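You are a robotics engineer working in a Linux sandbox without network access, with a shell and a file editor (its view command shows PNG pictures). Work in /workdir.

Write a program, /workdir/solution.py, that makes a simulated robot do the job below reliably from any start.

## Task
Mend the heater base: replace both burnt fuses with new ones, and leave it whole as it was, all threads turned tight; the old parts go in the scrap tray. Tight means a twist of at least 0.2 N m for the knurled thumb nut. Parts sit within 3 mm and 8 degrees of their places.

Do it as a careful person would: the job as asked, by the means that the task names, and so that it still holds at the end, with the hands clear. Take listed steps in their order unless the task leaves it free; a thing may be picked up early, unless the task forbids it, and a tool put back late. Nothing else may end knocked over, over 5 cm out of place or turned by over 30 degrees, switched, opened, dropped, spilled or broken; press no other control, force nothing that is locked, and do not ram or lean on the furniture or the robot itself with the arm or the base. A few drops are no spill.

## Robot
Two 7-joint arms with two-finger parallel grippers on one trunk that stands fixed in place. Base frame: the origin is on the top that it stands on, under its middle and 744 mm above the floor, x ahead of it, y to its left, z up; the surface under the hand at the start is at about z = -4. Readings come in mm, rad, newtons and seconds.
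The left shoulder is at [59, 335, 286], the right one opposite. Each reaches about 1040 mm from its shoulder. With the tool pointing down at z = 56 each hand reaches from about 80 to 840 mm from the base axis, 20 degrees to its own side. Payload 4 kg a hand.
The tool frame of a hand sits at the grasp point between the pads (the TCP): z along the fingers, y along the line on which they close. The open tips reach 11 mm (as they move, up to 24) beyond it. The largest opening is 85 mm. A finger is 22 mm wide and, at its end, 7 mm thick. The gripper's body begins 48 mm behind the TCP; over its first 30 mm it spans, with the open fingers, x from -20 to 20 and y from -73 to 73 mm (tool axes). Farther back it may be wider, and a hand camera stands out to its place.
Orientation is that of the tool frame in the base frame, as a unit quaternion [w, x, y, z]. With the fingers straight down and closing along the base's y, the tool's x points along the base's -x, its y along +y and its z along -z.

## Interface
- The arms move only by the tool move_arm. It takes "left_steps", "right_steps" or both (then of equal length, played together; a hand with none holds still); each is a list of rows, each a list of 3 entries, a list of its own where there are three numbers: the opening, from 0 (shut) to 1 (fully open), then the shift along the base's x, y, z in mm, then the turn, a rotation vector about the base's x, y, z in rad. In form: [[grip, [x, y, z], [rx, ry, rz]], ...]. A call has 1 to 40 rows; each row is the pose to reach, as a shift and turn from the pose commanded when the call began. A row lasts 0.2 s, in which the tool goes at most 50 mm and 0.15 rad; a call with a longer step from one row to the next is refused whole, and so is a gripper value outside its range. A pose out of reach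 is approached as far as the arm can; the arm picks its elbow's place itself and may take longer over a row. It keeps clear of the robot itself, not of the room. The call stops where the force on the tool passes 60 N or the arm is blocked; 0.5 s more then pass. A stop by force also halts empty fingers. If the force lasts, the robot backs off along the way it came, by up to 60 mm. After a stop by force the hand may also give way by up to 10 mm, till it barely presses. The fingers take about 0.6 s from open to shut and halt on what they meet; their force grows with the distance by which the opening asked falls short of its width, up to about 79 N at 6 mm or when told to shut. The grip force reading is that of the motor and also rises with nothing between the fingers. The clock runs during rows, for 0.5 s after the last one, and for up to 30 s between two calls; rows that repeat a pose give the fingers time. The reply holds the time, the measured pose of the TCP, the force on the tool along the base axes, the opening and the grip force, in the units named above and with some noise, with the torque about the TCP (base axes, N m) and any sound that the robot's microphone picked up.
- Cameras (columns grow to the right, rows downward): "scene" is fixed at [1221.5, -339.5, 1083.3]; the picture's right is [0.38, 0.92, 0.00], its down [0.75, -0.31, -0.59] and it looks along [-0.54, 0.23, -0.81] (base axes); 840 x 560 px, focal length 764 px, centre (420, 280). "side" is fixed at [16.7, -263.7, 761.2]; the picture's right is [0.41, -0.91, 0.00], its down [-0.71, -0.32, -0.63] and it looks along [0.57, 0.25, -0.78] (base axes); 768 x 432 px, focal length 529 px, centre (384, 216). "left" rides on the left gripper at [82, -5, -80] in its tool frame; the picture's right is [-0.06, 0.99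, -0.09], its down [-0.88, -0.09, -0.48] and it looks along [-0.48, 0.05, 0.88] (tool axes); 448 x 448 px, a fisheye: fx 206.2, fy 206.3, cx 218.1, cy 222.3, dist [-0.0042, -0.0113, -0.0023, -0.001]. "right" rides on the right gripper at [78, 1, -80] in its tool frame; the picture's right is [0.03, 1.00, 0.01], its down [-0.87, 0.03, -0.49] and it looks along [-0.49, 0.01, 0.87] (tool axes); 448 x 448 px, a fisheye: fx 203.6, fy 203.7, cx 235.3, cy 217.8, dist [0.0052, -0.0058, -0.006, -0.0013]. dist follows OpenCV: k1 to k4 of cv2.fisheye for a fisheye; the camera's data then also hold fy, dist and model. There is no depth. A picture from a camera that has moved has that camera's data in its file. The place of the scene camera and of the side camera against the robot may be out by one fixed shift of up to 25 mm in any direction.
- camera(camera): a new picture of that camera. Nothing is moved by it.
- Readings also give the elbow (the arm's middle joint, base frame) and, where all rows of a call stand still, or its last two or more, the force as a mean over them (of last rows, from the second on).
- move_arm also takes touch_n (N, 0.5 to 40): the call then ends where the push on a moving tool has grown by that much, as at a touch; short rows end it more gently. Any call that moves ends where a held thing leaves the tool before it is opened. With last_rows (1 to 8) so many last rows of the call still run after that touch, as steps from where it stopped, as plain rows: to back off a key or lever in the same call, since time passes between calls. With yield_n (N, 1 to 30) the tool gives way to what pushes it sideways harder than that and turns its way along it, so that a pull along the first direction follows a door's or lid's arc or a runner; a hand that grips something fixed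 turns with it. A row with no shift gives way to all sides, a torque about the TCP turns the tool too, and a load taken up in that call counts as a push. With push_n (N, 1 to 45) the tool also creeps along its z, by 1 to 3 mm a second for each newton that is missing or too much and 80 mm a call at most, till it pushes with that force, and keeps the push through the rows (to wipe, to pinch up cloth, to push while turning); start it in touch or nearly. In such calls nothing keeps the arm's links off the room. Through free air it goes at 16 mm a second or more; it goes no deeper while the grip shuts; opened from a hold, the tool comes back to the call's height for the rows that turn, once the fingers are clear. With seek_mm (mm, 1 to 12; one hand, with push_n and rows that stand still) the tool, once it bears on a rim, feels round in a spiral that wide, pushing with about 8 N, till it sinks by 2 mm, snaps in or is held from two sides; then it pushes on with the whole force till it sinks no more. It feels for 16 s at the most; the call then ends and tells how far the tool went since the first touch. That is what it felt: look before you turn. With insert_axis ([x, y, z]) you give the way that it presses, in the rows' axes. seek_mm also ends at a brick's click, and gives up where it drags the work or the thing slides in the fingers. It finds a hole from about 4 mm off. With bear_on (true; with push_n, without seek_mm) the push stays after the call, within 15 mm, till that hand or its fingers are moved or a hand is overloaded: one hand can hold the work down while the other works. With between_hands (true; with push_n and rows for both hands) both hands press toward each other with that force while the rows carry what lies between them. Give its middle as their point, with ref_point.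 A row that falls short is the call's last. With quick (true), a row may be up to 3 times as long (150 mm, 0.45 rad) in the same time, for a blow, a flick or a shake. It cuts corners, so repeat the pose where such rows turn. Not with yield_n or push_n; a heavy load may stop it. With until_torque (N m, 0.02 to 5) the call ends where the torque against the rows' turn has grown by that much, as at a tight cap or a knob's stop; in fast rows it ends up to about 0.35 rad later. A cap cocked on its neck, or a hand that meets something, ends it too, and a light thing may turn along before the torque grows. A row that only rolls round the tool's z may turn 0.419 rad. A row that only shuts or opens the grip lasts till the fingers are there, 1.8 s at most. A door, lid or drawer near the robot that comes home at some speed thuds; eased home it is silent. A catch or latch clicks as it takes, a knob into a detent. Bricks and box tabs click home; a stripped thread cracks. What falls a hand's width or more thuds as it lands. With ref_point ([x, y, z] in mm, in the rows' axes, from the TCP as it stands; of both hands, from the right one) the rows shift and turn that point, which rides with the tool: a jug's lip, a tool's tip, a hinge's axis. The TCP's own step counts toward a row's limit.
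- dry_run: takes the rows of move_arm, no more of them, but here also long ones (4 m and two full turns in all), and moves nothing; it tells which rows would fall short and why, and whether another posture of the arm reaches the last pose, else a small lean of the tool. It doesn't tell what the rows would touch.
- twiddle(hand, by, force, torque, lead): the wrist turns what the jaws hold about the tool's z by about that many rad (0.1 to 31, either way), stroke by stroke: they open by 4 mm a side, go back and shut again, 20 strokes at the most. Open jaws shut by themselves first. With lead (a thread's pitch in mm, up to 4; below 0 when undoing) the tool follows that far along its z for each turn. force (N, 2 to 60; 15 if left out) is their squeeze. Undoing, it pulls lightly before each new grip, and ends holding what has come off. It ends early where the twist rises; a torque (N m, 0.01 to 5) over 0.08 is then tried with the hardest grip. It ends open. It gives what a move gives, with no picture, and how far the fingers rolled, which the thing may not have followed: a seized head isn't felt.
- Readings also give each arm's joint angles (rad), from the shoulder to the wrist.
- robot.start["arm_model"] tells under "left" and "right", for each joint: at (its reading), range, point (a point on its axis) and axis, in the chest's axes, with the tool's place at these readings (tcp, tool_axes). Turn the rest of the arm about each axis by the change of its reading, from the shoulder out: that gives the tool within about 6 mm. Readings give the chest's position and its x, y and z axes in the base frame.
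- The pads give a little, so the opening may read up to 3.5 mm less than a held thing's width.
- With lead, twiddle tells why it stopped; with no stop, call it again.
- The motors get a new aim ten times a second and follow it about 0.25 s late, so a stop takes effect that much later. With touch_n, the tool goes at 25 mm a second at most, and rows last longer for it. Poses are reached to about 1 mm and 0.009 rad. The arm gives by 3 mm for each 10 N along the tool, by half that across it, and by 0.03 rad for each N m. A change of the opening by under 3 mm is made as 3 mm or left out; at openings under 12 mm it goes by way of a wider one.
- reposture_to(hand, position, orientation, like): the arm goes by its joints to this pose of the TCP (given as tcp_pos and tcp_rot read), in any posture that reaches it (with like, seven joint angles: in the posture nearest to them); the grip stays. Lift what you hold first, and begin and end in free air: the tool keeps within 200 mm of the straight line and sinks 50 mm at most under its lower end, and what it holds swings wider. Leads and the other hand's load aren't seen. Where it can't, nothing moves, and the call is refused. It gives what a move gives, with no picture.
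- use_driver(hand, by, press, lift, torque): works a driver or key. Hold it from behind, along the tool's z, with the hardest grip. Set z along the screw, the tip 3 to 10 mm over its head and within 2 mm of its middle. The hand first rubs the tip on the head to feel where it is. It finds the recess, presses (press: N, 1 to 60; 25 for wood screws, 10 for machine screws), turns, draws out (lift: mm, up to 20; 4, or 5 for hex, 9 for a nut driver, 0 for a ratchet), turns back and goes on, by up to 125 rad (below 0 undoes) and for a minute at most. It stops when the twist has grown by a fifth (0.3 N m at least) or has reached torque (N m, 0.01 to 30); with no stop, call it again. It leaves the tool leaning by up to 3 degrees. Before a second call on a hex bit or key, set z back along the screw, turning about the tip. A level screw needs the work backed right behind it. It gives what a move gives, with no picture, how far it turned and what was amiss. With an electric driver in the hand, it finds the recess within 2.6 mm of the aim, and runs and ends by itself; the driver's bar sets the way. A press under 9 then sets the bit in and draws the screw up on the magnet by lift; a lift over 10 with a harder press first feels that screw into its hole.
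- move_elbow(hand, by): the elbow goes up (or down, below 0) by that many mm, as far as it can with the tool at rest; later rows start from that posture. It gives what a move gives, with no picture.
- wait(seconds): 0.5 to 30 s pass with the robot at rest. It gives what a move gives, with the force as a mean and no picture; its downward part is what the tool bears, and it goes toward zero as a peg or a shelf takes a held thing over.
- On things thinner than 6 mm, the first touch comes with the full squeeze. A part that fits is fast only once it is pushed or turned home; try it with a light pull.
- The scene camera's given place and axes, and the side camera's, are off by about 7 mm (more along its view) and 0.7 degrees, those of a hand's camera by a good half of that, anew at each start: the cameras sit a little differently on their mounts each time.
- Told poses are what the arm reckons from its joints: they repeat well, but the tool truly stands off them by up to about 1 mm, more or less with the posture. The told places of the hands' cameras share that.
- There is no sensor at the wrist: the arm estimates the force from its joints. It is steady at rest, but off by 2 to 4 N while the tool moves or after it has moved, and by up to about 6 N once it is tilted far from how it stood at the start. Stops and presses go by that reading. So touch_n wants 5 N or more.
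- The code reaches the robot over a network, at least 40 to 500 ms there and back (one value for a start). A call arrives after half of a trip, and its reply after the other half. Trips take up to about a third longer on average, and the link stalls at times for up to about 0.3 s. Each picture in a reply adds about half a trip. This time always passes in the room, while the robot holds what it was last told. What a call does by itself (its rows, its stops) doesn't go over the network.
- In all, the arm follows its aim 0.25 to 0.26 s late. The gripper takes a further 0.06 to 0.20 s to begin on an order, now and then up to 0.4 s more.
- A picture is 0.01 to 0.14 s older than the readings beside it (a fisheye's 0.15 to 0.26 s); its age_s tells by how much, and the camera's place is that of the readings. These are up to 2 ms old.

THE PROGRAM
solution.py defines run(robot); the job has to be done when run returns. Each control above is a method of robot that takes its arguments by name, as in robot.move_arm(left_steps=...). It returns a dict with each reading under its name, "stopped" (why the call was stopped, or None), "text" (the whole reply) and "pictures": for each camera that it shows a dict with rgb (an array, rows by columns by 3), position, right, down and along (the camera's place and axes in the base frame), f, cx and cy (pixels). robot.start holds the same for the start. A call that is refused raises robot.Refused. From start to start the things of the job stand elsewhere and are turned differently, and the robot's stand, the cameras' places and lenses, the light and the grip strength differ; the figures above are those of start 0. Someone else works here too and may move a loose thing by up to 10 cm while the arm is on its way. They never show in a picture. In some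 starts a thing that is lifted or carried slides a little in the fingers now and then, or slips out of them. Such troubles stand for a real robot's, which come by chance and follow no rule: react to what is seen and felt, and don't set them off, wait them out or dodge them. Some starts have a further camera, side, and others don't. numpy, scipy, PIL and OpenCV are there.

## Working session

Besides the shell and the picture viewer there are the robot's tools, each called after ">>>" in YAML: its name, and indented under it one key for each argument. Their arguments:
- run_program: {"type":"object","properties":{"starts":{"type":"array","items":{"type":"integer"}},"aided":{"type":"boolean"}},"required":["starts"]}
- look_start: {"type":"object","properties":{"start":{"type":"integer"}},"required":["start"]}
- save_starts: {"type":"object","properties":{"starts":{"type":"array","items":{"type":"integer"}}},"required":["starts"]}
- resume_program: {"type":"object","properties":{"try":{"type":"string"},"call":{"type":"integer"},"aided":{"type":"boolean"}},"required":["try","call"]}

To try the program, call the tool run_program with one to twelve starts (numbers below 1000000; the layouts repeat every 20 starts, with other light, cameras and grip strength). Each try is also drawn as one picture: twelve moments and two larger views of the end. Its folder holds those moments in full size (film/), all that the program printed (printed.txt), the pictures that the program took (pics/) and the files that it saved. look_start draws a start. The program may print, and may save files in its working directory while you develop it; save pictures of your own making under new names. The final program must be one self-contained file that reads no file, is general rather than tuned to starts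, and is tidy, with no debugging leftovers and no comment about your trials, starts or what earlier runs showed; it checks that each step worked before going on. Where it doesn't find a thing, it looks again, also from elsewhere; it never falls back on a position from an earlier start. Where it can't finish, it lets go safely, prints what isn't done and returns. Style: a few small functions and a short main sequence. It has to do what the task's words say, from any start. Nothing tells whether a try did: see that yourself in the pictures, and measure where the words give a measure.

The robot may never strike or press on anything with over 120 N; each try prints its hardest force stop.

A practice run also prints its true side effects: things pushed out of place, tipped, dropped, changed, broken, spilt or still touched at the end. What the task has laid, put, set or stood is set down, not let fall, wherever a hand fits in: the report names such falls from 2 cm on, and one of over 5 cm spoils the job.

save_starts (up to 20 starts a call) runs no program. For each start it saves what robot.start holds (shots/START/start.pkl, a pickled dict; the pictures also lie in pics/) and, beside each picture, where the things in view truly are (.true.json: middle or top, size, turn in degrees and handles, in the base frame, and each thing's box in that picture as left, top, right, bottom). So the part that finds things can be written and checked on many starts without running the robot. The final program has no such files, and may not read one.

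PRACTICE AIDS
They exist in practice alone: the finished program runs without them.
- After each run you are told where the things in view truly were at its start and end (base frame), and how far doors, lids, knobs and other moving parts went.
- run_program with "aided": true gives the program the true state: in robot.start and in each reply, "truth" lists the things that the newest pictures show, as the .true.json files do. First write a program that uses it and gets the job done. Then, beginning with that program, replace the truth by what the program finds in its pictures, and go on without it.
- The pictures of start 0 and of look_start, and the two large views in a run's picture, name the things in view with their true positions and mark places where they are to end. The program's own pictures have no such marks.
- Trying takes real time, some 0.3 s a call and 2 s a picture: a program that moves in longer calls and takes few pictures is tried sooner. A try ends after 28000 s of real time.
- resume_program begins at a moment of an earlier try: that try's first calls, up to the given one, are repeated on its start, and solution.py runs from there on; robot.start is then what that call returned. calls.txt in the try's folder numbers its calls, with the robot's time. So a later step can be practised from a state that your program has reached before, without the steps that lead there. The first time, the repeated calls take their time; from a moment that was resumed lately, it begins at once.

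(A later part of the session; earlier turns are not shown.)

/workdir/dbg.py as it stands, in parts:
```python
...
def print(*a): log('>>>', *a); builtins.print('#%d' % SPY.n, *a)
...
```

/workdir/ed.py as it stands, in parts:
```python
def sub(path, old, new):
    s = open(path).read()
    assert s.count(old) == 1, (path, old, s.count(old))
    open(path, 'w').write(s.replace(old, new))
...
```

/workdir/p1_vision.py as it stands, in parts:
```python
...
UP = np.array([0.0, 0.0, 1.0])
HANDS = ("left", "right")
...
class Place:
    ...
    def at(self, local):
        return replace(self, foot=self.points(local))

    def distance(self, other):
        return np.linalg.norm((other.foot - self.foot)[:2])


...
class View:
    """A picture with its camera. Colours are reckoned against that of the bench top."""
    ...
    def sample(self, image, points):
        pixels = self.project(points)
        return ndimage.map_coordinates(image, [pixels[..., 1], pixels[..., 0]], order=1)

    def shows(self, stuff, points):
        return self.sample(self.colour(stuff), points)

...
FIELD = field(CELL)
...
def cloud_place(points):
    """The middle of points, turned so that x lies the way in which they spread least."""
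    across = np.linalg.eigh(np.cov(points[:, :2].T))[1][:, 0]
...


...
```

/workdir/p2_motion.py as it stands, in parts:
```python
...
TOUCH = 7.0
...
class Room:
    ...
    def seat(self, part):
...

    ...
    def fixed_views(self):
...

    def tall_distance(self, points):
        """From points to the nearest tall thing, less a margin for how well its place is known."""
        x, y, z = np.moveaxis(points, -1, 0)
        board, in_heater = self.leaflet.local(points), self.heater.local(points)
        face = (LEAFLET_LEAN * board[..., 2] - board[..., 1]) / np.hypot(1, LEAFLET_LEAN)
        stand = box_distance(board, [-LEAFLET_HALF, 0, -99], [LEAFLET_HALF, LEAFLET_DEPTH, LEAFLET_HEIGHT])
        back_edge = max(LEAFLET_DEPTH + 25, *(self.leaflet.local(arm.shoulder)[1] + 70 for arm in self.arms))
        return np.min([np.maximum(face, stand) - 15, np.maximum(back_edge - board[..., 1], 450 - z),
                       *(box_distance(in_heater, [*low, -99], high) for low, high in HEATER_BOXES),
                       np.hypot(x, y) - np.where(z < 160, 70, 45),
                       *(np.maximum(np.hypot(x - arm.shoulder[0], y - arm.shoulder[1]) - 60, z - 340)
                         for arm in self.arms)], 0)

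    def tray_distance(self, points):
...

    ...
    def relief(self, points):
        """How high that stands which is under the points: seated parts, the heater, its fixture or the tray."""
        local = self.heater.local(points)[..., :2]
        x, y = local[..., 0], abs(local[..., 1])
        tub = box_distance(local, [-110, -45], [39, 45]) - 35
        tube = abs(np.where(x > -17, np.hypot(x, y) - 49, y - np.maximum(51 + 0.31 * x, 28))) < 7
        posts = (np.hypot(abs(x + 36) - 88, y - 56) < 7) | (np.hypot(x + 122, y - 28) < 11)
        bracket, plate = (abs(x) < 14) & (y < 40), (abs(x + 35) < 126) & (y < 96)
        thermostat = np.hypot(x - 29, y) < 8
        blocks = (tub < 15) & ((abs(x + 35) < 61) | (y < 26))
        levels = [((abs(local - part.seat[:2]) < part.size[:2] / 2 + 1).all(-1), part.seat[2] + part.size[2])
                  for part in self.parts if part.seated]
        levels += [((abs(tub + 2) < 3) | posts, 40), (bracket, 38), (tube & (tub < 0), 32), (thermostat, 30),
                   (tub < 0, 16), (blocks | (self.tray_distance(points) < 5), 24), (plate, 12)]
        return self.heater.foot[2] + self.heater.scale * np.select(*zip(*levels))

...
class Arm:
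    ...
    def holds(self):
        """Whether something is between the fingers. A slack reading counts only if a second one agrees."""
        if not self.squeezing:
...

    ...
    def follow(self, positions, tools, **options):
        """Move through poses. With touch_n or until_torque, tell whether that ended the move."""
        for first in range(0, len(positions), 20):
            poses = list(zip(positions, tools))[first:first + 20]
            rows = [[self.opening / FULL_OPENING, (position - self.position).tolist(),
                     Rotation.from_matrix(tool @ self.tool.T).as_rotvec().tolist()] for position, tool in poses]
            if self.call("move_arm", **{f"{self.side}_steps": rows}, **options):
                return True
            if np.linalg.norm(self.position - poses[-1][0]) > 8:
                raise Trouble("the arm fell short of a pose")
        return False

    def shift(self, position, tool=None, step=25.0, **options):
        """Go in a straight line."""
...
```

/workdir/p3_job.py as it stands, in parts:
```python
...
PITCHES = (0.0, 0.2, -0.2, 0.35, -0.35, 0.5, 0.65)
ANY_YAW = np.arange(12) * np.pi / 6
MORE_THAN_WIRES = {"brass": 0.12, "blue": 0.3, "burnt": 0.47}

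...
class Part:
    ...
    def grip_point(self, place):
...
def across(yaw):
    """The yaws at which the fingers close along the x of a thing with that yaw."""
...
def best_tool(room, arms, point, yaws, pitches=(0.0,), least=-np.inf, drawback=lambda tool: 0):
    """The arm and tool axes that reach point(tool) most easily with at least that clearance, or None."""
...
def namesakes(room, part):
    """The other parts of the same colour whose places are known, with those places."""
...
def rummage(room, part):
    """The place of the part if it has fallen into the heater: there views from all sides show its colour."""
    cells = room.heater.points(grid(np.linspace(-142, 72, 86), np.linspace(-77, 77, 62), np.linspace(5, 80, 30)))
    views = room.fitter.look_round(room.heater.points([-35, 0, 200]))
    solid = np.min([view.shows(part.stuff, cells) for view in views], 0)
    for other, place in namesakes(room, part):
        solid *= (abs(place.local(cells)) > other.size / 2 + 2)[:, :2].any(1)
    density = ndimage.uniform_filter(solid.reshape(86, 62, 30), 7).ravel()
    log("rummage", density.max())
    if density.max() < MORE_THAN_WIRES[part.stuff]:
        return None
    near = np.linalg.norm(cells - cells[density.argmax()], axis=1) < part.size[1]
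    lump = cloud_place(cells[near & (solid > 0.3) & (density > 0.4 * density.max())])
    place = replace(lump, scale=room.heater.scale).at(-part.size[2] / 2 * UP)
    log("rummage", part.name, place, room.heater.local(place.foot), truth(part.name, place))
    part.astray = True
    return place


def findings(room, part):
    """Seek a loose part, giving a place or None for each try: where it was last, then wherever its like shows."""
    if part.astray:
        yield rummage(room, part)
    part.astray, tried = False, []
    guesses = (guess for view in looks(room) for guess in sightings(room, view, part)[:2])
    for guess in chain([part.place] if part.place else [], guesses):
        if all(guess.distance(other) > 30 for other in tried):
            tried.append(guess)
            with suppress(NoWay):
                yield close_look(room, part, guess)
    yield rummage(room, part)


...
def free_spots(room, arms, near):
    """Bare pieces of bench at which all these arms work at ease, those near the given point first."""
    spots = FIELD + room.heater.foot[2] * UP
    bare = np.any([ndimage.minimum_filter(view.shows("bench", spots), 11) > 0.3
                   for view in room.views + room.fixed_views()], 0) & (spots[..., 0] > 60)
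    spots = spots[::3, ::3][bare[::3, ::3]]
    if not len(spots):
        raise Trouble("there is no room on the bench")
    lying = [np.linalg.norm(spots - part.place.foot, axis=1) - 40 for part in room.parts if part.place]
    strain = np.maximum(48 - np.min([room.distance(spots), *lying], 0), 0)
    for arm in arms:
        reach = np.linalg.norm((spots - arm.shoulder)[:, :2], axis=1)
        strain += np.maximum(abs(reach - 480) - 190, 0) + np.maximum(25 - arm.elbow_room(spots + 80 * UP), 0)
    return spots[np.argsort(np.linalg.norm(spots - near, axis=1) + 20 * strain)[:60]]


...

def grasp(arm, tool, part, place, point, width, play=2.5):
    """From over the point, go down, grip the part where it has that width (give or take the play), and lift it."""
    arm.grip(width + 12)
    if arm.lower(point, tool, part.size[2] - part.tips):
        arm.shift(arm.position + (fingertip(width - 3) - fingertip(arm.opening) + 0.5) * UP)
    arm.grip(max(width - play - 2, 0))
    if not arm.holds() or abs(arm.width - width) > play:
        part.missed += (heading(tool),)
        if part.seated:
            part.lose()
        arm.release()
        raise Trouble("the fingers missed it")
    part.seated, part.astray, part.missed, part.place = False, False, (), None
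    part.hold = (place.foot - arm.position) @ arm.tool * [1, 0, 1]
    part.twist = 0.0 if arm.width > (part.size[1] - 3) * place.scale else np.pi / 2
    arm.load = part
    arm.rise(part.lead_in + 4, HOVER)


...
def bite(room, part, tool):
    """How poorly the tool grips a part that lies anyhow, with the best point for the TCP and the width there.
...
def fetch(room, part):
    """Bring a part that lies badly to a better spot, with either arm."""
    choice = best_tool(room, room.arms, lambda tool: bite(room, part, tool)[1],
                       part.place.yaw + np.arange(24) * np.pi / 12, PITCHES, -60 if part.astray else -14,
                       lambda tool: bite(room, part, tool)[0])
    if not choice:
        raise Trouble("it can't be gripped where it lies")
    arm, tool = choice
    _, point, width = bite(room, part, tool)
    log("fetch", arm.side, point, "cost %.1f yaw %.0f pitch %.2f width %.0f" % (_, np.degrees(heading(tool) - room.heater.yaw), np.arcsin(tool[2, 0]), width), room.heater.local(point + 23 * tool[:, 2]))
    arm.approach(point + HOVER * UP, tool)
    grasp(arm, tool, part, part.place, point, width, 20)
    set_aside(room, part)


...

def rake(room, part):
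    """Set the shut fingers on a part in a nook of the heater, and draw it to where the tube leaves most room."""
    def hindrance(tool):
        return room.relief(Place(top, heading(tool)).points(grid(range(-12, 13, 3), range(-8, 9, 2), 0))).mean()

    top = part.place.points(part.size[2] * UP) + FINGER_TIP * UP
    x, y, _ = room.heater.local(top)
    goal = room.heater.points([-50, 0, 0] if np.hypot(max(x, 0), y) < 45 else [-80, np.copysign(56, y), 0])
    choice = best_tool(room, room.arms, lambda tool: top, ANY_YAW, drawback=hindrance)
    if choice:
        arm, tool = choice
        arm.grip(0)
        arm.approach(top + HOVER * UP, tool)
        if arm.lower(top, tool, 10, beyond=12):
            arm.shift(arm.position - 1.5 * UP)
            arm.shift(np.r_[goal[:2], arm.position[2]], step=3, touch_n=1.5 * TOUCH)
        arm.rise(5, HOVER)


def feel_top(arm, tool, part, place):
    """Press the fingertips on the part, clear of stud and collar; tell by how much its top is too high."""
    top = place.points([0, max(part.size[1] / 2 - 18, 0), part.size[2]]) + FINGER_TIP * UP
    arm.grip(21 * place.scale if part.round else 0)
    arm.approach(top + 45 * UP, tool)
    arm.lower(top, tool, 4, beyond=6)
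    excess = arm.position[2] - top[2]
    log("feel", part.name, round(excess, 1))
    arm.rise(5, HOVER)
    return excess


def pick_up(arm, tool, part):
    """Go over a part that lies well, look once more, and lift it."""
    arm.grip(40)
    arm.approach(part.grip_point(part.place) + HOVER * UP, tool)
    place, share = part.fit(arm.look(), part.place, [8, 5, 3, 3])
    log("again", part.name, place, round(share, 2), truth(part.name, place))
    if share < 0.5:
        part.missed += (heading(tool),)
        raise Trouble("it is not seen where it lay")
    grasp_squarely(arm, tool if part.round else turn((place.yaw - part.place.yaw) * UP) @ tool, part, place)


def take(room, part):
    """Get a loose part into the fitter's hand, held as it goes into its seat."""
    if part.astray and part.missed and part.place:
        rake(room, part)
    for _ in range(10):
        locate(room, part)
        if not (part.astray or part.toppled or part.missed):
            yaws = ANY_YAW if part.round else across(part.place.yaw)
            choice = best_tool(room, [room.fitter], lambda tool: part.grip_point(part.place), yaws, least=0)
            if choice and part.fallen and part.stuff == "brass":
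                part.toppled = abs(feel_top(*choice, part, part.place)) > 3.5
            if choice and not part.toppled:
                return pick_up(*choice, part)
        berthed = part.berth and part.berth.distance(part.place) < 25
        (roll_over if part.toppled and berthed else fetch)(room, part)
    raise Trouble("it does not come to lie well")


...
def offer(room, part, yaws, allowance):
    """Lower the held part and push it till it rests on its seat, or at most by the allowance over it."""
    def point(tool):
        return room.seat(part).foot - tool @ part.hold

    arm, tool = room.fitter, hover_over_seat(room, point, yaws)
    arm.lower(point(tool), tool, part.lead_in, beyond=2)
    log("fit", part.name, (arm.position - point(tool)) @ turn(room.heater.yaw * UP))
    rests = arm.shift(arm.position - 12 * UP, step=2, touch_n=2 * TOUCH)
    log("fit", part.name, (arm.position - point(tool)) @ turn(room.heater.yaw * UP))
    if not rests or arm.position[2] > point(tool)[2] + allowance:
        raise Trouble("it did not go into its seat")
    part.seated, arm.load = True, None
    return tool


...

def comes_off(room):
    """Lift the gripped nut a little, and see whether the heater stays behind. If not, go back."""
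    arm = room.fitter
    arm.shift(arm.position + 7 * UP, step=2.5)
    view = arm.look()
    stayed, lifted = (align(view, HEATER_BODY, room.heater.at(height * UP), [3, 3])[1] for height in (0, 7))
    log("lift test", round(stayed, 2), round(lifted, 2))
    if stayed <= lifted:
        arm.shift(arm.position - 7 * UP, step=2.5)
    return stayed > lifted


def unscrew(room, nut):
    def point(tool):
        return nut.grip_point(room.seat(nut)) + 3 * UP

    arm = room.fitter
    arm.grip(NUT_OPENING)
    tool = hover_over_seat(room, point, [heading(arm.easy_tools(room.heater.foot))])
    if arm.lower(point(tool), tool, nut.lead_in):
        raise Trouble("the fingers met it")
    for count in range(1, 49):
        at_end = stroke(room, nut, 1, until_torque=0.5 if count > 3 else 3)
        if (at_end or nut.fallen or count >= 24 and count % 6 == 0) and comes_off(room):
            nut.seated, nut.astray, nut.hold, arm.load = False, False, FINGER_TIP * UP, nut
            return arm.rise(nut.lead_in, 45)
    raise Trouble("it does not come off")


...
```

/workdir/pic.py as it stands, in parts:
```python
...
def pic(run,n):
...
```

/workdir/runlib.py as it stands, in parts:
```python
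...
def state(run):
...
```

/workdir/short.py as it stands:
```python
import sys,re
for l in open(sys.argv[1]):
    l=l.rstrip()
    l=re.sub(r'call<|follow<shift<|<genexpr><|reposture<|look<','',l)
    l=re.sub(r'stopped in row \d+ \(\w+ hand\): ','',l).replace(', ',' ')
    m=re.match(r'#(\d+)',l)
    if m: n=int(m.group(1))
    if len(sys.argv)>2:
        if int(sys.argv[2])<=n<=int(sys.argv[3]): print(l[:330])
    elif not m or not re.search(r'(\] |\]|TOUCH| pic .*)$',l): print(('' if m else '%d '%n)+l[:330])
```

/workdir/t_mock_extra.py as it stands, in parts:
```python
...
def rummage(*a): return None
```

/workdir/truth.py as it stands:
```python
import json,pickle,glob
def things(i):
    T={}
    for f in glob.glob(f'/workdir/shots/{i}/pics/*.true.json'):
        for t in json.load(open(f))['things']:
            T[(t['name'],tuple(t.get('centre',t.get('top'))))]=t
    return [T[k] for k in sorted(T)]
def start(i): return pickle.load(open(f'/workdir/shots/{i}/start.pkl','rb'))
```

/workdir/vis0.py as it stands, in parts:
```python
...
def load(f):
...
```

```bash
cd /workdir && python3 short.py runs/023_start117/log.txt 418 452 | grep -v "travel<approach" | cut -c1-200; python3 short.py runs/023_start117/log.txt | sed -n 8,50p | cut -c1-170
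```

```text
#418 pic side fixed_views<free_spots<set_aside<move
DROP clamp bar [263.5  125.36 130.  ]
#420 r holds<travel t833 [263.5 125.7 130.0] F [-0.3 0.3 0.0] Mz 0.15 w 19.6 0.1 q3,7 [0.026 -1.15]
>>> clamp bar: it slipped out of the fingers
#422 pic right look_round<rummage<findings
#424 pic right look_round<rummage<findings
#426 pic right look_round<rummage<findings
rummage 0.83466
rummage clamp bar <[268.83 115.03  37.5 ] -137.3 0.967> [11.48  6.34 44.68] ERR [ 0.83 -1.97] 47 tilt 68
fetch right [262.18 123.28  69.62] cost 6.8 yaw -317 pitch 0.00 width 25 [ 3.03 -0.65 54.11]
#428 r follow<grip<grasp t855 [262.2 123.1 125.2] F [0.1 -0.8 0.2] Mz 0.01 w 36.8 0.1 q3,7 [-0.017 1.159]
#429 r <genexpr> t857 [261.9 123.4 92.2] F [-0.5 0.8 1.1] Mz 0.2 w 36.8 0.0 q3,7 [-0.016 1.141]
#430 r <genexpr> t858 [262.6 123.6 83.3] F [0.8 0.1 1.3] Mz 0.04 w 36.8 0.0 q3,7 [-0.026 1.157]
#431 r <genexpr> t860 [261.6 122.6 69.0] F [-1.4 -1.1 2.1] Mz 0.06 w 36.8 0.1 q3,7 [-0.024 1.15]
#432 r follow<grip<grasp t861 [260.8 122.2 70.9] F [-2.6 -2.7 3.5] Mz 0.31 w 16.3 36.8 q3,7 [-0.03 1.157]
#433 r follow<rise<grasp t863 [262.5 122.4 124.4] F [1.0 0.2 -5.6] Mz -0.04 w 13.6 32.3 q3,7 [-0.037 1.145]
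#434 pic scene fixed_views<free_spots<set_aside<fetch
#435 pic side fixed_views<free_spots<set_aside<fetch
#441 r <genexpr> t883 [481.9 -465.2 63.0] F [0.3 0.2 -2.6] Mz 0.12 w 15.6 36.9 q3,7 [-0.003 0.546] TOUCH
#442 r follow<grip<release t884 [482.4 -465.6 63.0] F [1.6 0.2 0.1] Mz 0.15 w 26.5 0.0 q3,7 [0.003 0.538]
#443 r follow<rise<release t885 [481.9 -464.9 118.4] F [-0.5 -1.0 0.8] Mz -0.01 w 26.5 0.0 q3,7 [0.002 0.536]
#445 pic right close_findings<locate
#447 pic right close_findings<locate
#449 pic right close_findings<locate
#450 pic scene fixed_views<looks<findings
#451 pic side fixed_views<looks<findings
144 rummage thumb nut <[283.12  62.51  19.57] -107.9 0.967> [65.5  21.48 26.14] ERR [-1.88 -2.49] 77 tilt 90
144 fetch right [283.69  72.85  50.69] cost 13.4 yaw -362 pitch 0.00 width 26 [54.8  21.95 34.54]
162 >>> thumb nut: it did not come to rest
173 close thumb nut <[ 444.93 -460.22   -5.7 ] 176.2 0.967> 0.38 ERR [-6.07  1.78] -90 tilt 90 patch ERR [-3.42  0.81] -88 tilt 90
173 roll right [ 447.96 -472.94   19.31] 25.6
189 close thumb nut <[ 442.43 -458.71   -5.7 ] 162.1 0.967> 0.24 ERR [-5.57 -0.71] 75 tilt 90 patch ERR [-2.8  -0.83] 87 tilt 90
189 fetch right [ 444.67 -458.45   19.75] cost 4.3 yaw -395 pitch 0.00 width 26 [602.59 194.13   2.54]
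209 close thumb nut <[ 299.16 -108.16   -5.7 ] 170.4 0.967> 0.33 ERR [-4.84  0.84] 85 tilt 90 patch ERR [-2.25 -1.36] 87 tilt 90
209 fetch right [ 301.44 -110.12   19.75] cost 4.3 yaw -397 pitch 0.00 width 26 [243.85  42.27   2.54]
229 close thumb nut <[ 443.35 -465.55   -5.7 ] 202.8 0.967> 0.31 ERR [-4.65  0.45] -60 tilt 90 patch ERR [-2.26 -1.98] 87 tilt 90
229 roll right [ 444.81 -479.67   19.31] 25.6
245 close thumb nut <[ 443.99 -456.89   -5.7 ] 171.1 0.967> 0.38 ERR [-5.01  0.11] 89 tilt 90 patch ERR [-3.25 -2.05] 84 tilt 90
245 fetch right [ 445.27 -458.59   19.75] cost 4.3 yaw -403 pitch 0.00 width 26 [602.72 194.75   2.54]
265 close thumb nut <[302.9  -81.84  -5.7 ] -163.2 0.967> 0.4 ERR [-4.1  -0.84] 87 tilt 90 patch ERR [-2.83 -2.25] 87 tilt 90
265 roll left [301.15 -94.58  19.31] 25.6
301 close thumb nut <[301.84 -72.02  -5.7 ] 271.3 0.967> 0.51 ERR [-4.16  1.98] 14 tilt 90 patch ERR [-2.06 -1.38] 75 tilt 90
301 fetch right [304.56 -75.71  19.75] cost 4.3 yaw -387 pitch 0.00 width 26 [208.22  45.13   2.54]
321 close thumb nut <[ 450.04 -464.51   -5.7 ] -64.6 0.967> 0.29 ERR [-0.96  3.49] -66 tilt 90 patch ERR [-2.32  0.28] 88 tilt 90
321 roll right [ 449.27 -479.42   19.31] 25.6
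337 close thumb nut <[ 448.09 -453.68   -5.7 ] -76.4 0.967> 1.0 ERR [ 1.09 -0.68] -15 tilt 180 patch ERR [ 0.16 -1.02] -14 tilt 180
342 feel thumb nut -5.0
343 roll right [ 448.86 -465.37   19.31] 25.6
359 close thumb nut <[ 446.03 -464.67   -5.7 ] 40.0 0.967> 0.31 ERR [ 1.03 -5.67] 38 tilt 90 patch ERR [-0.4  -2.51] -85 tilt 90
359 roll right [ 445.37 -473.2    19.31] 25.6
373 >>> thumb nut: it does not come to lie well
375 close thumb nut <[ 447.06 -454.31   -5.7 ] 167.0 0.967> 1.0 ERR [ 0.06 -0.31] -87 tilt 0 patch ERR [-0.85 -0.73] -84 tilt 0
380 feel thumb nut 0.1
384 again thumb nut <[ 446.6  -453.81   -5.7 ] 165.7 0.967> 0.87 ERR [-0.4   0.19] -88 tilt 0
410 heater [-0.16 -0.18] 0.64
418 DROP clamp bar [263.5  125.36 130.  ]
420 >>> clamp bar: it slipped out of the fingers
426 rummage 0.83466
426 rummage clamp bar <[268.83 115.03  37.5 ] -137.3 0.967> [11.48  6.34 44.68] ERR [ 0.83 -1.97] 47 tilt 68
426 fetch right [262.18 123.28  69.62] cost 6.8 yaw -317 pitch 0.00 width 25 [ 3.03 -0.65 54.11]
556 rummage 0.0
556 >>> clamp bar: it is not found
559 heater [-2.59  0.62] 0.0
567 >>> clamp bar: the fingers missed it
573 rummage 0.0
691 rummage 0.0
691 >>> clamp bar: it is not found
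694 heater [-0.16 -2.9 ] 0.0
702 >>> clamp bar: the fingers missed it
```

```bash
cd /workdir && python3 short.py runs/023_start116/log.txt | sed -n 5,22p | cut -c1-200; cat pic.py runlib.py; python3 pic.py 023_start116 139 141 143
```

```text
135 DROP thumb nut [432.46  37.48 130.  ]
137 >>> thumb nut: it slipped out of the fingers
143 rummage 0.11315573
260 rummage 0.14334466
260 rummage thumb nut <[411.51  31.11   4.57] 141.7 0.969> [21.65  4.21  9.57] ERR [-20.49  -6.89] 84 tilt 0
260 fetch left [404.3   30.68  51.75] cost 56.8 yaw -181 pitch 0.00 width 26 [29.08  3.67 34.53]
269 >>> thumb nut: the fingers missed it
281 rummage 0.163291
281 rummage thumb nut <[404.44  28.73  -5.24] -172.5 0.969> [29.2   5.68 -0.56] ERR [-27.56  -9.27] -50 tilt 0
281 fetch left [405.85  29.54  51.75] cost 97.8 yaw -360 pitch 0.00 width 26 [27.65  5.05 34.53]
290 >>> thumb nut: the fingers missed it
303 rummage 0.13994116
303 rummage thumb nut <[nan nan nan] nan 0.969> [nan nan nan] ERR [nan nan] nan tilt 0
303 Traceback (most recent call last):
303   File "solution.py" line 1329 in run
303     try: _run(SPY)
303          ~~~~^^^^^
303   File "solution.py" line 1280 in run
import sys,re,glob
def pic(run,n):
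    ns=[int(m.group(1)) for m in re.finditer(r'^#(\d+) pic',open(f'runs/{run}/log.txt').read(),re.M)]
    fs=sorted((f for f in glob.glob(f'runs/{run}/pics/*.png') if '/000_' not in f),key=lambda f:int(f.split('/')[-1].split('_')[0]))
    return fs[max(k for k,m in enumerate(ns) if m<=int(n))]
if __name__=='__main__': print(*[pic(sys.argv[1],n) for n in sys.argv[2:]])
from t_swing import *
from vis0 import load
from pic import pic
import glob,re
np.set_printoptions(suppress=True,precision=2,linewidth=200)
def state(run):
    for l in open(f'runs/{run}/log.txt'):
        m=re.match(r'<\[(.*?)\] ([-\d.]+) ([\d.]+)> \[(.*?)\]',l)
        if m: return Place(np.array(m.group(1).split(),float),np.radians(float(m.group(2))),float(m.group(3))),np.array(m.group(4).split(),float)
def calls(run,pat): return [m.group(1) for m in re.finditer(r'^#(\d+) pic .*'+pat,open(f'runs/{run}/log.txt').read(),re.M)]
def view(run,n): return View('left',load(pic(run,n)),state(run)[1])
RUNS=lambda g:[r[5:] for r in sorted(glob.glob('runs/'+g))]
runs/023_start116/pics/173_left.png runs/023_start116/pics/175_left.png runs/023_start116/pics/178_left.png
```

```bash
cd /workdir && python3 short.py runs/023_start113/log.txt | awk '$1>=195 && $1<=530' | grep -E "rummage [a-z]|>>>|fetch|close" | cut -c1-150; echo; python3 short.py runs/023_start114/log.txt | awk '$1>=200 && $1<=500' | grep -E "rummage|>>>" | cut -c1-150 | head -20
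```

```text
200 >>> clamp bar: it slipped out of the fingers
206 rummage clamp bar <[289.58 100.45  27.75] -97.5 0.951> [-58.8  -35.79  31.79] ERR [0.58 1.45] -0 tilt 178
206 fetch left [289.55 100.23  54.55] cost 4.1 yaw -45 pitch 0.00 width 25 [-58.64 -35.63  35.79]
223 close clamp bar <[351.6  251.31  -2.5 ] 142.7 0.951> 0.84 ERR [-0.4   0.31] -0 tilt 180 patch ERR [-0.14  1.01] -1 tilt 180
245 >>> clamp bar: the fingers missed it
253 close clamp bar <[351.18 251.01  -2.5 ] 142.4 0.951> 0.71 ERR [-0.82  0.01] -1 tilt 180 patch ERR [-0.75  0.66] -1 tilt 180
253 fetch left [351.14 251.04  22.99] cost 4.1 yaw -345 pitch 0.00 width 25 [-206.39 -122.15    2.62]
270 close clamp bar <[352.42 253.15  -2.5 ] 141.5 0.951> 0.89 ERR [-0.58  0.15] -0 tilt 180 patch ERR [-0.32  0.69] -0 tilt 180
302 close clamp bar <[347.69 254.79  -2.5 ] 142.3 0.951> 0.44 ERR [ 1.69 -1.21] -1 tilt 90 patch ERR [-4.68 -0.01] -1 tilt 90
329 close clamp bar <[343.37 258.01  -2.5 ] 141.7 0.951> 0.99 ERR [-0.63  0.01] -0 tilt 0 patch ERR [-1.46 -0.44] -1 tilt 0
366 >>> burnt fuse: it slipped out of the fingers
373 rummage burnt fuse <[198.78  67.43  17.72] -121.6 0.951> [ 37.72 -65.24  21.25] ERR [-0.22  3.43] -87 tilt 90
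373 fetch left [211.01  64.78  61.23] cost 33.2 yaw -54 pitch 0.00 width 19 [ 29.15 -55.25  42.81]
382 >>> burnt fuse: the fingers missed it
396 rummage burnt fuse <[203.29  70.11  20.99] -130.3 0.951> [ 32.24 -64.62  24.7 ] ERR [0.29 3.11] 86 tilt 90
396 fetch left [213.97  65.47  53.62] cost 18.4 yaw -63 pitch 0.00 width 19 [ 26.24 -53.95  34.81]
406 >>> burnt fuse: the fingers missed it
420 rummage burnt fuse <[205.78  72.58  20.69] -126.3 0.951> [ 28.58 -65.11  24.38] ERR [-0.22  3.58] -88 tilt 90
420 fetch left [210.73  65.53  53.62] cost 19.9 yaw -88 pitch 0.00 width 18 [ 28.91 -56.05  34.82]
430 >>> burnt fuse: the fingers missed it
445 rummage burnt fuse <[205.26  72.75  19.55] -130.4 0.951> [ 28.91 -65.57  23.18] ERR [-0.74  3.75] 88 tilt 90
445 fetch left [211.51  63.11  53.62] cost 26.1 yaw -93 pitch 0.00 width 18 [ 29.8  -53.54  34.82]
455 >>> burnt fuse: the fingers missed it
469 rummage burnt fuse <[207.14  75.65  20.01] -120.4 0.951> [ 25.49 -66.81  23.66] ERR [-0.86  3.65] -82 tilt 90
469 fetch left [213.49  66.01  53.62] cost 24.0 yaw -98 pitch 0.00 width 18 [ 26.3  -54.71  34.82]
479 >>> burnt fuse: the fingers missed it
494 rummage burnt fuse <[207.22  76.09  20.14] -117.1 0.951> [ 25.14 -67.13  23.8 ] ERR [-0.78  4.09] -79 tilt 90
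494 fetch left [217.91  70.84  53.62] cost 25.3 yaw -64 pitch 0.00 width 18 [ 19.53 -55.94  34.82]
514 close burnt fuse <[470.24 253.77  -2.5 ] -93.3 0.951> 0.53 ERR [-3.76  0.77] 88 tilt 90 patch ERR [-2.12  1.03] 85 tilt 90
517 >>> burnt fuse: it is not seen where it lay
519 close burnt fuse <[469.85 254.25  -2.5 ] -92.6 0.951> 0.58 ERR [-4.15  1.25] 88 tilt 90 patch ERR [-2.33  1.17] 81 tilt 90
519 fetch left [469.87 254.26  23.18] cost 3.0 yaw -100 pitch 0.00 width 18 [-307.98  -49.47    2.82]

205 >>> burnt fuse: it slipped out of the fingers
211 rummage 0.26806372
320 rummage 0.24499851
320 >>> burnt fuse: it is not found
331 >>> burnt fuse: the fingers missed it
337 rummage 0.54390126
337 rummage burnt fuse <[185.47 145.64  13.61] 170.0 0.926> [ 64.03 -32.05  18.36] ERR [ 5.47 -1.36] -88 tilt 11
347 >>> burnt fuse: the fingers missed it
363 rummage 0.84100497
363 rummage burnt fuse <[178.37 146.25   7.22] -96.9 0.926> [ 64.58 -39.72  11.47] ERR [-1.63 -0.75] 4 tilt 11
372 >>> burnt fuse: the fingers missed it
388 rummage 0.80814624
388 rummage burnt fuse <[177.94 146.53   8.79] -92.8 0.926> [ 64.36 -40.23  13.16] ERR [-2.06 -0.47] 8 tilt 11
397 >>> burnt fuse: the fingers missed it
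413 rummage 0.7444118
413 rummage burnt fuse <[177.69 147.14  10.38] -88.6 0.926> [ 63.75 -40.61  14.88] ERR [-1.31  0.14] 12 tilt 11
422 >>> burnt fuse: the fingers missed it
438 rummage 0.84403956
438 rummage burnt fuse <[177.39 146.48   8.85] -89.5 0.926> [ 64.51 -40.81  13.22] ERR [-1.61 -0.52] 11 tilt 11
447 >>> burnt fuse: the fingers missed it
```

```bash
cd /workdir && for f in runs/02[0-3]_*/log.txt; do grep -A1 -E "^rummage [0-9]" $f | grep -v "^--" | awk '/^rummage [0-9]/{d=$2; next} /^rummage [a-z]/{i=index($0,"ERR"); print $2, $3, substr(d,1,4), substr($0,i,20)}'; done | grep -E "nut|bar" | sort -k1,3 | awk '{print}' | uniq | head -24; python3 short.py runs/023_start113/log.txt 660 675 | grep -v "travel<approach" | cut -c1-180
```

```text
clamp bar 0.83 ERR [ 0.83 -1.97] 47
clamp bar 0.88 ERR [-1.57 -5.59] 0 
clamp bar 0.98 ERR [-13.07   5.92] 
clamp bar 0.99 ERR [-1.47 -1.92] -1
clamp bar 0.99 ERR [-11.26   8.66] 
clamp bar 0.99 ERR [0.58 1.45] -0 t
clamp bar 1.0 ERR [-0.14 -0.75] -0
clamp bar 1.0 ERR [-0.23 -1.07] 0 
clamp bar 1.0 ERR [-0.3  -0.16] -0
clamp bar 1.0 ERR [-0.44 -0.05] 0 
clamp bar 1.0 ERR [-0.44 -0.3 ] 0 
clamp bar 1.0 ERR [-0.62 -0.81] 0 
clamp bar 1.0 ERR [-0.71 -0.6 ] 1 
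clamp bar 1.0 ERR [-0.73 -0.63] -0
clamp bar 1.0 ERR [-0.85 -0.77] 0 
clamp bar 1.0 ERR [-1.11 -0.56] 1 
clamp bar 1.0 ERR [-1.21 -0.52] -0
clamp bar 1.0 ERR [-1.35 -0.9 ] 1 
clamp bar 1.0 ERR [-1.41 -0.8 ] 1 
clamp bar 1.0 ERR [-1.55 -0.9 ] 1 
clamp bar 1.0 ERR [-1.56 -0.71] 1 
clamp bar 1.0 ERR [-2.94  0.26] 3 
clamp bar 1.0 rummage clamp bar <[
thumb nut 0.13 ERR [nan nan] nan ti
#660 l <genexpr> t1284 [471.9 252.3 40.1] F [2.3 0.0 -0.6] Mz 0.0 w 28.1 64.3 q3,7 [-0.023 1.702]
#661 l <genexpr> t1285 [472.2 252.0 31.5] F [1.9 -1.2 0.6] Mz 0.06 w 28.1 64.8 q3,7 [-0.014 1.689]
#662 l <genexpr> t1287 [472.2 251.7 24.8] F [0.1 -1.8 1.1] Mz 0.03 w 28.1 64.7 q3,7 [-0.016 1.686] TOUCH
#663 l follow<grip<release t1288 [472.2 251.7 24.7] F [0.5 -1.8 0.9] Mz 0.02 w 39.2 0.1 q3,7 [-0.016 1.686]
#664 l follow<rise<release t1290 [471.9 251.8 80.1] F [1.2 0.6 -1.7] Mz -0.11 w 39.2 0.1 q3,7 [-0.03 1.681]
#666 pic left close_findings<locate
close new fuse <[470.56 254.    -2.5 ] -66.3 0.951> 0.74 ERR [-1.44  2.  ] -2 tilt 90 patch ERR [-0.62  1.28] 9 tilt 90
groove 1.0
roll left [477.51 271.14  22.6 ] 21.512971953837322
#668 l roll_over t1296 [477.2 271.1 77.4] F [1.5 -1.3 -1.0] Mz -0.13 w 39.2 0.0 q3,7 [-0.407 2.419]
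#669 l follow<grip<grasp t1297 [477.2 271.1 77.4] F [1.8 -1.7 -0.6] Mz -0.17 w 33.3 0.0 q3,7 [-0.408 2.419]
#670 l <genexpr> t1299 [477.9 270.9 46.6] F [1.8 -0.2 -1.1] Mz -0.07 w 33.3 0.1 q3,7 [-0.401 2.443]
#671 l <genexpr> t1300 [478.3 271.1 36.1] F [0.9 -1.0 -0.4] Mz 0.01 w 33.3 0.1 q3,7 [-0.394 2.44]
#672 l <genexpr> t1302 [477.1 271.1 22.4] F [2.1 -0.6 -0.7] Mz 0.1 w 33.3 0.1 q3,7 [-0.396 2.461]
#673 l follow<grip<grasp t1303 [476.6 270.9 24.4] F [0.9 -0.7 0.4] Mz -0.12 w 19.6 64.5 q3,7 [-0.398 2.459] stops so far: 1 the hardest at 60 N | the force on the tool passed its l
>>> new fuse: the force on the tool passed its limit at 60 N (the readings are from after the stop); the commanded pose is now the measured one
#674 l follow<grip<release t1304 [476.6 270.9 24.4] F [1.5 -1.2 0.0] Mz -0.12 w 30.7 0.1 q3,7 [-0.398 2.459] stops so far: 1 the hardest at 60 N
#675 l follow<rise<release t1306 [476.7 270.9 79.2] F [1.5 -1.0 -1.4] Mz -0.2 w 30.7 0.0 q3,7 [-0.424 2.403] stops so far: 1 the hardest at 60 N
```

```bash
cd /workdir && python3 short.py runs/023_start113/log.txt | sed -n 1,2p | cut -c1-250; python3 short.py runs/023_start113/log.txt 780 880 | grep -E "pic|DROP|close|again|rummage" | cut -c1-130 | head -40; cat t_swing.py | head -12
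```

```text
8 <[266.21  39.11   0.  ] 217.3 0.932> <[ 106.31 -105.41    0.  ] 39.9 1.041> <[474.24  -2.96   0.  ] 212.3 1.002>
31 <[265.48  39.69  -2.5 ] 217.2 0.951> [-1.36  0.73  1.43  0.   -0.   -0.  ] <[473.26   1.41   0.  ] 213.3 1.080> ERR [-0.52  0.69] -1 tilt 0
#781 pic left close_findings<locate
#783 pic left close_findings<locate
close new fuse <[567.76 144.89  -2.5 ] 148.0 0.951> 0.64 ERR [-2.24  0.89] -0 tilt 0 patch ERR [-1.13 -0.13] -9 tilt 0
#784 l follow<grip<pick_up t1484 [527.4 141.8 117.1] F [1.2 -0.2 0.0] Mz -0.15 w 40.0 0.1 q3,7 [-0.003 -0.374] stops so far: 1 the
#786 pic left pick_up<take<move
again new fuse <[569.61 144.86  -2.5 ] 146.8 0.951> 0.85 ERR [-0.39  0.86] -1 tilt 0
DROP new fuse [371.2   38.33 107.28]
#797 pic left look_round<rummage<findings
#799 pic left look_round<rummage<findings
#801 pic left look_round<rummage<findings
rummage 0.2528243
#803 pic left close_findings<locate
#805 pic left close_findings<locate
#809 pic left close_findings<locate
#811 pic left close_findings<locate
#815 pic left close_findings<locate
#819 pic left close_findings<locate
#820 pic scene fixed_views<looks<findings
#821 pic side fixed_views<looks<findings
#823 pic left close_findings<locate
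#825 pic left close_findings<locate
#829 pic left close_findings<locate
#832 pic left looks<findings
#837 pic left looks<findings
#841 pic left looks<findings
#844 pic left looks<findings
#848 pic left looks<findings
#851 pic left looks<findings
#855 pic left looks<findings
#858 pic left looks<findings
#859 pic scene fixed_views<looks<findings
#860 pic side fixed_views<looks<findings
#862 pic right looks<findings
#865 pic right looks<findings
#866 pic scene fixed_views<looks<findings
#867 pic side fixed_views<looks<findings
#875 pic left look_round<rummage<findings
#877 pic left look_round<rummage<findings
#879 pic left look_round<rummage<findings
rummage 0.22339736
exec(open('p1_vision.py').read()+open('p2_motion.py').read())
from truth import *
class R: pass
def mock(i):
    r=R(); r.start=start(i); room=Room(r,[]); T=things(i); g=lambda n:[t for t in T if n in t['name']][0]
    L=g('leaf'); y=np.radians(L['yaw'])
    room.leaflet=Place(np.array([*L['centre'][:2],0])+turn(y*UP)@[0,-L['size'][1]/2,0],y,L['size'][0]/420)
    room.heater=Place(np.array([*g('bar')['centre'][:2],-4.]),np.radians(g('base')['yaw']),g('base')['size'][0]/220)
    t=g('tray'); room.tray=Place(np.array([*t.get('top',t.get('centre'))[:2],-4.]),np.radians(t['yaw']))
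    return room,T
if __name__=='__main__':
  for i in range(20):
```

```bash
cd /workdir && cat > t_bare.py <<'E'
from runlib import *
run='023_start117'
for n in (132,140,142,144,152,153):
    f=pic(run,n); name=f.split('_')[-1][:-4]
    v=View(name,load(f),state(run)[1] if name in HANDS else np.zeros(6))
    b=ndimage.minimum_filter(v.shows('bench',FIELD-5*UP),11)
    out=[]
    for x,y in((260,-718),(459,-468)):
        i,j=int((x+200)/8),int((y+900)/8); p=np.array([[x,y,-5.]])
        out.append((round(float(b[i,j]),2),[round(float(v.sample(im,p)[0]),2) for im in (v.red,v.blue,v.light)]))
    print(n,name,out)
E
python3 t_bare.py; grep -h "^lift test" runs/02*/log.txt | awk '{printf "%s/%s ", $3,$4}'; echo; for f in runs/02[0-3]_*/log.txt; do grep -A1 -E "^rummage [0-9]" $f | grep -v "^--" | awk '/^rummage [0-9]/{d=$2; next} /^rummage (thumb|new)/{i=index($0,"ERR"); print $2, substr(d,1,4), substr($0,i+4,15)}'; done | sort | awk '$2<0.6' | tr '\n' ';'
```

```text
132 right [(0.0, [0.24, 0.07, -1.37]), (0.0, [0.23, 0.06, -1.26])]
140 right [(0.0, [0.0, 0.0, 0.0]), (0.0, [0.0, 0.0, 0.0])]
142 right [(0.0, [0.21, 0.11, -0.71]), (0.0, [0.01, 0.04, 0.23])]
144 right [(0.0, [0.0, 0.0, 0.0]), (0.0, [0.0, 0.0, 0.0])]
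152 scene [(0.0, [0.0, 0.0, 0.0]), (0.0, [0.01, 0.03, 0.19])]
153 side [(0.0, [0.0, 0.0, 0.0]), (0.0, [0.0, 0.0, 0.0])]
0.63/0.37 0.54/0.19 0.62/0.22 0.58/0.11 0.61/0.26 0.64/0.23 0.66/0.25 0.53/0.21 0.54/0.21 0.64/0.26 0.61/0.23 0.65/0.22 0.65/0.23 0.56/0.23 0.64/0.21 0.62/0.21 0.54/0.21 0.54/0.21 0.55/0.2 0.65/0.22 0.66/0.27 0.55/0.22 0.55/0.22 0.59/0.26 0.56/0.23 0.49/0.21 0.62/0.19 0.56/0.21 0.55/0.22 
new 0.31 [110.73 210.48];new 0.49 [0.5  4.31] -52;new 0.50 mage new fuse <;new 0.53 [ 4.06 -1.58] -;new 0.56 [0.01 2.76] 78 ;thumb 0.13 [nan nan] nan t;thumb 0.14 [-20.49  -6.89];thumb 0.16 [-27.56  -9.27];thumb 0.36 [-1.82  0.28] -;
```

```bash
cd /workdir && cat ed.py && cat > /tmp/e.py <<'E'
from ed import *
sub(M,"np.maximum(face, stand) - 15, np.maximum(back_edge - board[..., 1], 450 - z),\n",
      "np.maximum(face, stand) - np.clip(z / 2, 0, 15),\n                       np.maximum(back_edge - board[..., 1], 450 - z),\n")
sub(M,"poses[-1][0]) > 8:","poses[-1][0]) > 12:")
sub(M,"thermostat = np.hypot(x - 29, y) < 8","stud, thermostat = np.hypot(x, y) < 5, np.hypot(x - 29, y) < 8")
sub(M,"""        levels = [((abs(local - part.seat[:2]) < part.size[:2] / 2 + 1).all(-1), part.seat[2] + part.size[2])
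                  for part in self.parts if part.seated]
        levels += [((abs(tub + 2) < 3) | posts, 40), (bracket, 38), (tube & (tub < 0), 32), (thermostat, 30),
                   (tub < 0, 16), (blocks | (self.tray_distance(points) < 5), 24), (plate, 12)]
""","""        seated = [((abs(local - part.seat[:2]) < part.size[:2] / 2 + 1).all(-1), part.seat[2] + part.size[2])
                  for part in self.parts if part.seated]
        levels = [(stud, 66), *seated, ((abs(tub + 2) < 3) | posts, 40), (bracket, 38), (tube & (tub < 0), 32),
                  (thermostat, 30), (tub < 0, 16), (blocks | (self.tray_distance(points) < 5), 24), (plate, 12)]
""")
sub(P,'{"brass": 0.12, "blue": 0.3, "burnt": 0.47}','{"brass": 0.22, "blue": 0.36, "burnt": 0.47}')
sub(P,"lump = cloud_place(cells[near & (solid > 0.3) & (density > 0.4 * density.max())])",
      "near &= density > 0.4 * density.max()\n    lump = cloud_place(cells[near & (solid > 0.3 * solid[near].max())])")
s=open(P).read()
a=s.index("def rake("); b=s.index("def feel_top(")
s=s[:a]+s[b:]
s=s.replace("""    if part.astray and part.missed and part.place:
        rake(room, part)
""","")
# feel_top and comes_off move up to where they are first used
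a=s.index("def feel_top("); b=s.index("def pick_up("); feel=s[a:b]; s=s[:a]+s[b:]
a=s.index("def comes_off("); b=s.index("def unscrew("); off=s[a:b]; s=s[:a]+s[b:]
off=off.replace("Lift the gripped nut a little","Lift the gripped part a little").replace("stayed <= lifted","stayed <= 1.2 * lifted").replace("stayed > lifted","stayed > 1.2 * lifted")
s=s.replace("def grasp(",off+"def grasp(")
s=s.replace("def findings(",feel+'''def on_namesake(room, part):
    """The place of the part if it is felt on a seated part of its own colour, where no camera shows it."""
    for (other, place), yaw in product(namesakes(room, part), (0, np.pi)):
        end = replace(place, yaw=place.yaw + yaw, cloud=part.outline - part.outline.mean(0))
        choice = other.seated and best_tool(room, [room.fitter], lambda tool: other.grip_point(end), across(end.yaw))
        if choice and feel_top(*choice, other, end) > 8:
            return end.at([0, max(other.size[1] / 2 - 14, 0), other.size[2]])
    return None


def findings(''')
s=s.replace("""    if part.astray:
        yield rummage(room, part)
""","""    if part.astray:
        yield rummage(room, part) or on_namesake(room, part)
""")
s=s.replace("if not arm.holds() or abs(arm.width - width) > play:","if not arm.holds() or abs(arm.width - width) > play or part.astray and not comes_off(arm.room):")
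s=s.replace('''    """Bring a part that lies badly to a better spot, with either arm."""
    choice = best_tool(room, room.arms, lambda tool: bite(room, part, tool)[1],
                       part.place.yaw + np.arange(24) * np.pi / 12, PITCHES, -60 if part.astray else -14,
                       lambda tool: bite(room, part, tool)[0])
''','''    """Bring a part that lies badly to a better spot; with either arm, unless it lies in the heater."""
    arms, least = ([room.fitter], -60) if part.astray else (room.arms, -14)
    choice = best_tool(room, arms, lambda tool: bite(room, part, tool)[1], part.place.yaw + np.arange(24) * np.pi / 12,
                       PITCHES, least, lambda tool: bite(room, part, tool)[0])
''')
s=s.replace('''    bare = np.any([ndimage.minimum_filter(view.shows("bench", spots), 11) > 0.3
                   for view in room.views + room.fixed_views()], 0) & (spots[..., 0] > 60)
''','''    bare = np.any([ndimage.minimum_filter(view.shows("bench", spots), 11) > 0.3
                   for view in room.views + room.fixed_views()], 0)
    bare &= (spots[..., 0] > 60) & (np.linalg.norm(spots - room.heater.foot, axis=2) < 480)
''')
s=s.replace("[room.distance(spots), *lying]","[room.distance(spots + 30 * UP), *lying]")
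s=s.replace("arm.shift(arm.position - 12 * UP, step=2, touch_n=2 * TOUCH)","arm.shift(arm.position - 24 * UP, step=2, touch_n=1.7 * TOUCH)")
open(P,'w').write(s)
E
python3 /tmp/e.py 2>&1 || (cp /tmp/e.py tmp_e.py && python3 tmp_e.py; rm tmp_e.py); cat t_mock_extra.py | head -40
```

```text
def sub(path, old, new):
    s = open(path).read()
    assert s.count(old) == 1, (path, old, s.count(old))
    open(path, 'w').write(s.replace(old, new))
def between(path, a, b, new):
    s = open(path).read(); i = s.index(a); j = s.index(b, i)
    open(path, 'w').write(s[:i] + new + s[j:])
V, M, P = 'p1_vision.py', 'p2_motion.py', 'p3_job.py'
_travel=Arm.travel
def travel(self,p,R):
    try: return _travel(self,p,R)
    except Trouble as e:
        g,ok=self.solve(p,R); ends=np.array([self.joints,g[0]]); o=self.room.other(self)
        c,r=self.balls(np.linspace(*ends,30)); d=self.room.distance(c)-r
        raise Trouble('NOWAY %s %s -> %s %s q7 %s ends %s %s direct %.0f ball %d other at %s'%(self.side,*self.chain(ends)[2].round(),ok,ends[:,6].round(1),self.room.clearance(self,ends).round(),self.room.clearance(self,ends,[o.joints]).round(),d.min(),d.min(0).argmin(),o.position.round()))
Arm.travel=travel
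def groove_up(view,place): return True
def rummage(*a): return None
```

```bash
cd /workdir && for f in runs/020_*/log.txt; do python3 short.py $f 0 9999 | grep -E "^#[0-9]+ . offer" | awk '{printf "%s%s ", $12, ($NF=="TOUCH"?"":"!")}'; echo -n " | "; python3 short.py $f 0 9999 | grep "^fit" | awk 'NR%2==0{printf "%s ", $NF}'; echo; done
```

```text
Mz Mz Mz Mz  | 0.29] 0.19] 0.44] 6.84] 
Mz Mz Mz Mz  | 0.22] 0.13] ] 7.19] 
Mz Mz Mz Mz  | 2.14] 0.14] ] 6.67] 
Mz Mz Mz Mz  | 0.45] -0.55] ] 4.82] 
Mz Mz Mz Mz  | 0.35] 0.35] 0.45] 5.91] 
Mz Mz Mz Mz  | 0.53] 0.23] 0.35] 7.57] 
Mz Mz Mz Mz  | 0.06] 0.36] 0.03] 5.74] 
Mz Mz Mz Mz  | 0.57] 0.37] 2.66] 7.05] 
Mz Mz Mz Mz  | 0.01] 0.31] 0.72] 6.31] 
Mz Mz Mz Mz  | 0.39] 0.39] 0.64] 6.53] 
Mz Mz Mz Mz  | 0.39] 0.38] 0.18] 6.19] 
Mz Mz Mz Mz  | -0.03] 1.67] ] 6.29] 
```

```bash
cd /workdir && grep -n "def rake\|def on_namesake\|def comes_off\|def feel_top\|1.7 \* TOUCH\|< 480\|30 \* UP\|MORE_THAN_WIRES =" p3_job.py; grep -n "stud\b\|z / 2\|> 12:" p2_motion.py; ls tmp_e.py 2>/dev/null; for f in runs/020_*/log.txt; do python3 short.py $f 0 9999 | grep -E "^#[0-9]+ . offer" | awk '{printf "%s%s ", $11, ($NF=="TOUCH"?"":"!")}'; echo -n "| "; done
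```

```text
7:MORE_THAN_WIRES = {"brass": 0.22, "blue": 0.36, "burnt": 0.47}
155:def feel_top(arm, tool, part, place):
167:def on_namesake(room, part):
210:    bare &= (spots[..., 0] > 60) & (np.linalg.norm(spots - room.heater.foot, axis=2) < 480)
215:    strain = np.maximum(48 - np.min([room.distance(spots + 30 * UP), *lying], 0), 0)
258:def comes_off(room):
434:    rests = arm.shift(arm.position - 24 * UP, step=2, touch_n=1.7 * TOUCH)
74:        return np.min([np.maximum(face, stand) - np.clip(z / 2, 0, 15),
96:        stud, thermostat = np.hypot(x, y) < 5, np.hypot(x - 29, y) < 8
100:        levels = [(stud, 66), *seated, ((abs(tub + 2) < 3) | posts, 40), (bracket, 38), (tube & (tub < 0), 32),
257:            if np.linalg.norm(self.position - poses[-1][0]) > 12:
-1.2] -0.4] -1.3] 0.4] | -0.5] 0.6] -0.8] 0.0] | -0.6] 0.1] -1.2] -0.2] | 1.2] 1.0] 1.6] 1.8] | 2.8] 2.3] 2.3] 1.6] | 1.5] 2.0] 0.4] 2.5] | 0.5] 0.2] 0.7] 0.0] | -0.3] 1.0] 1.2] 0.7] | 2.3] 2.1] 3.1] 1.8] | -0.2] 1.0] 0.1] 1.4] | 1.8] 1.0] 1.3] 2.1] | 1.4] 1.3] 0.7] 2.1] | 
```

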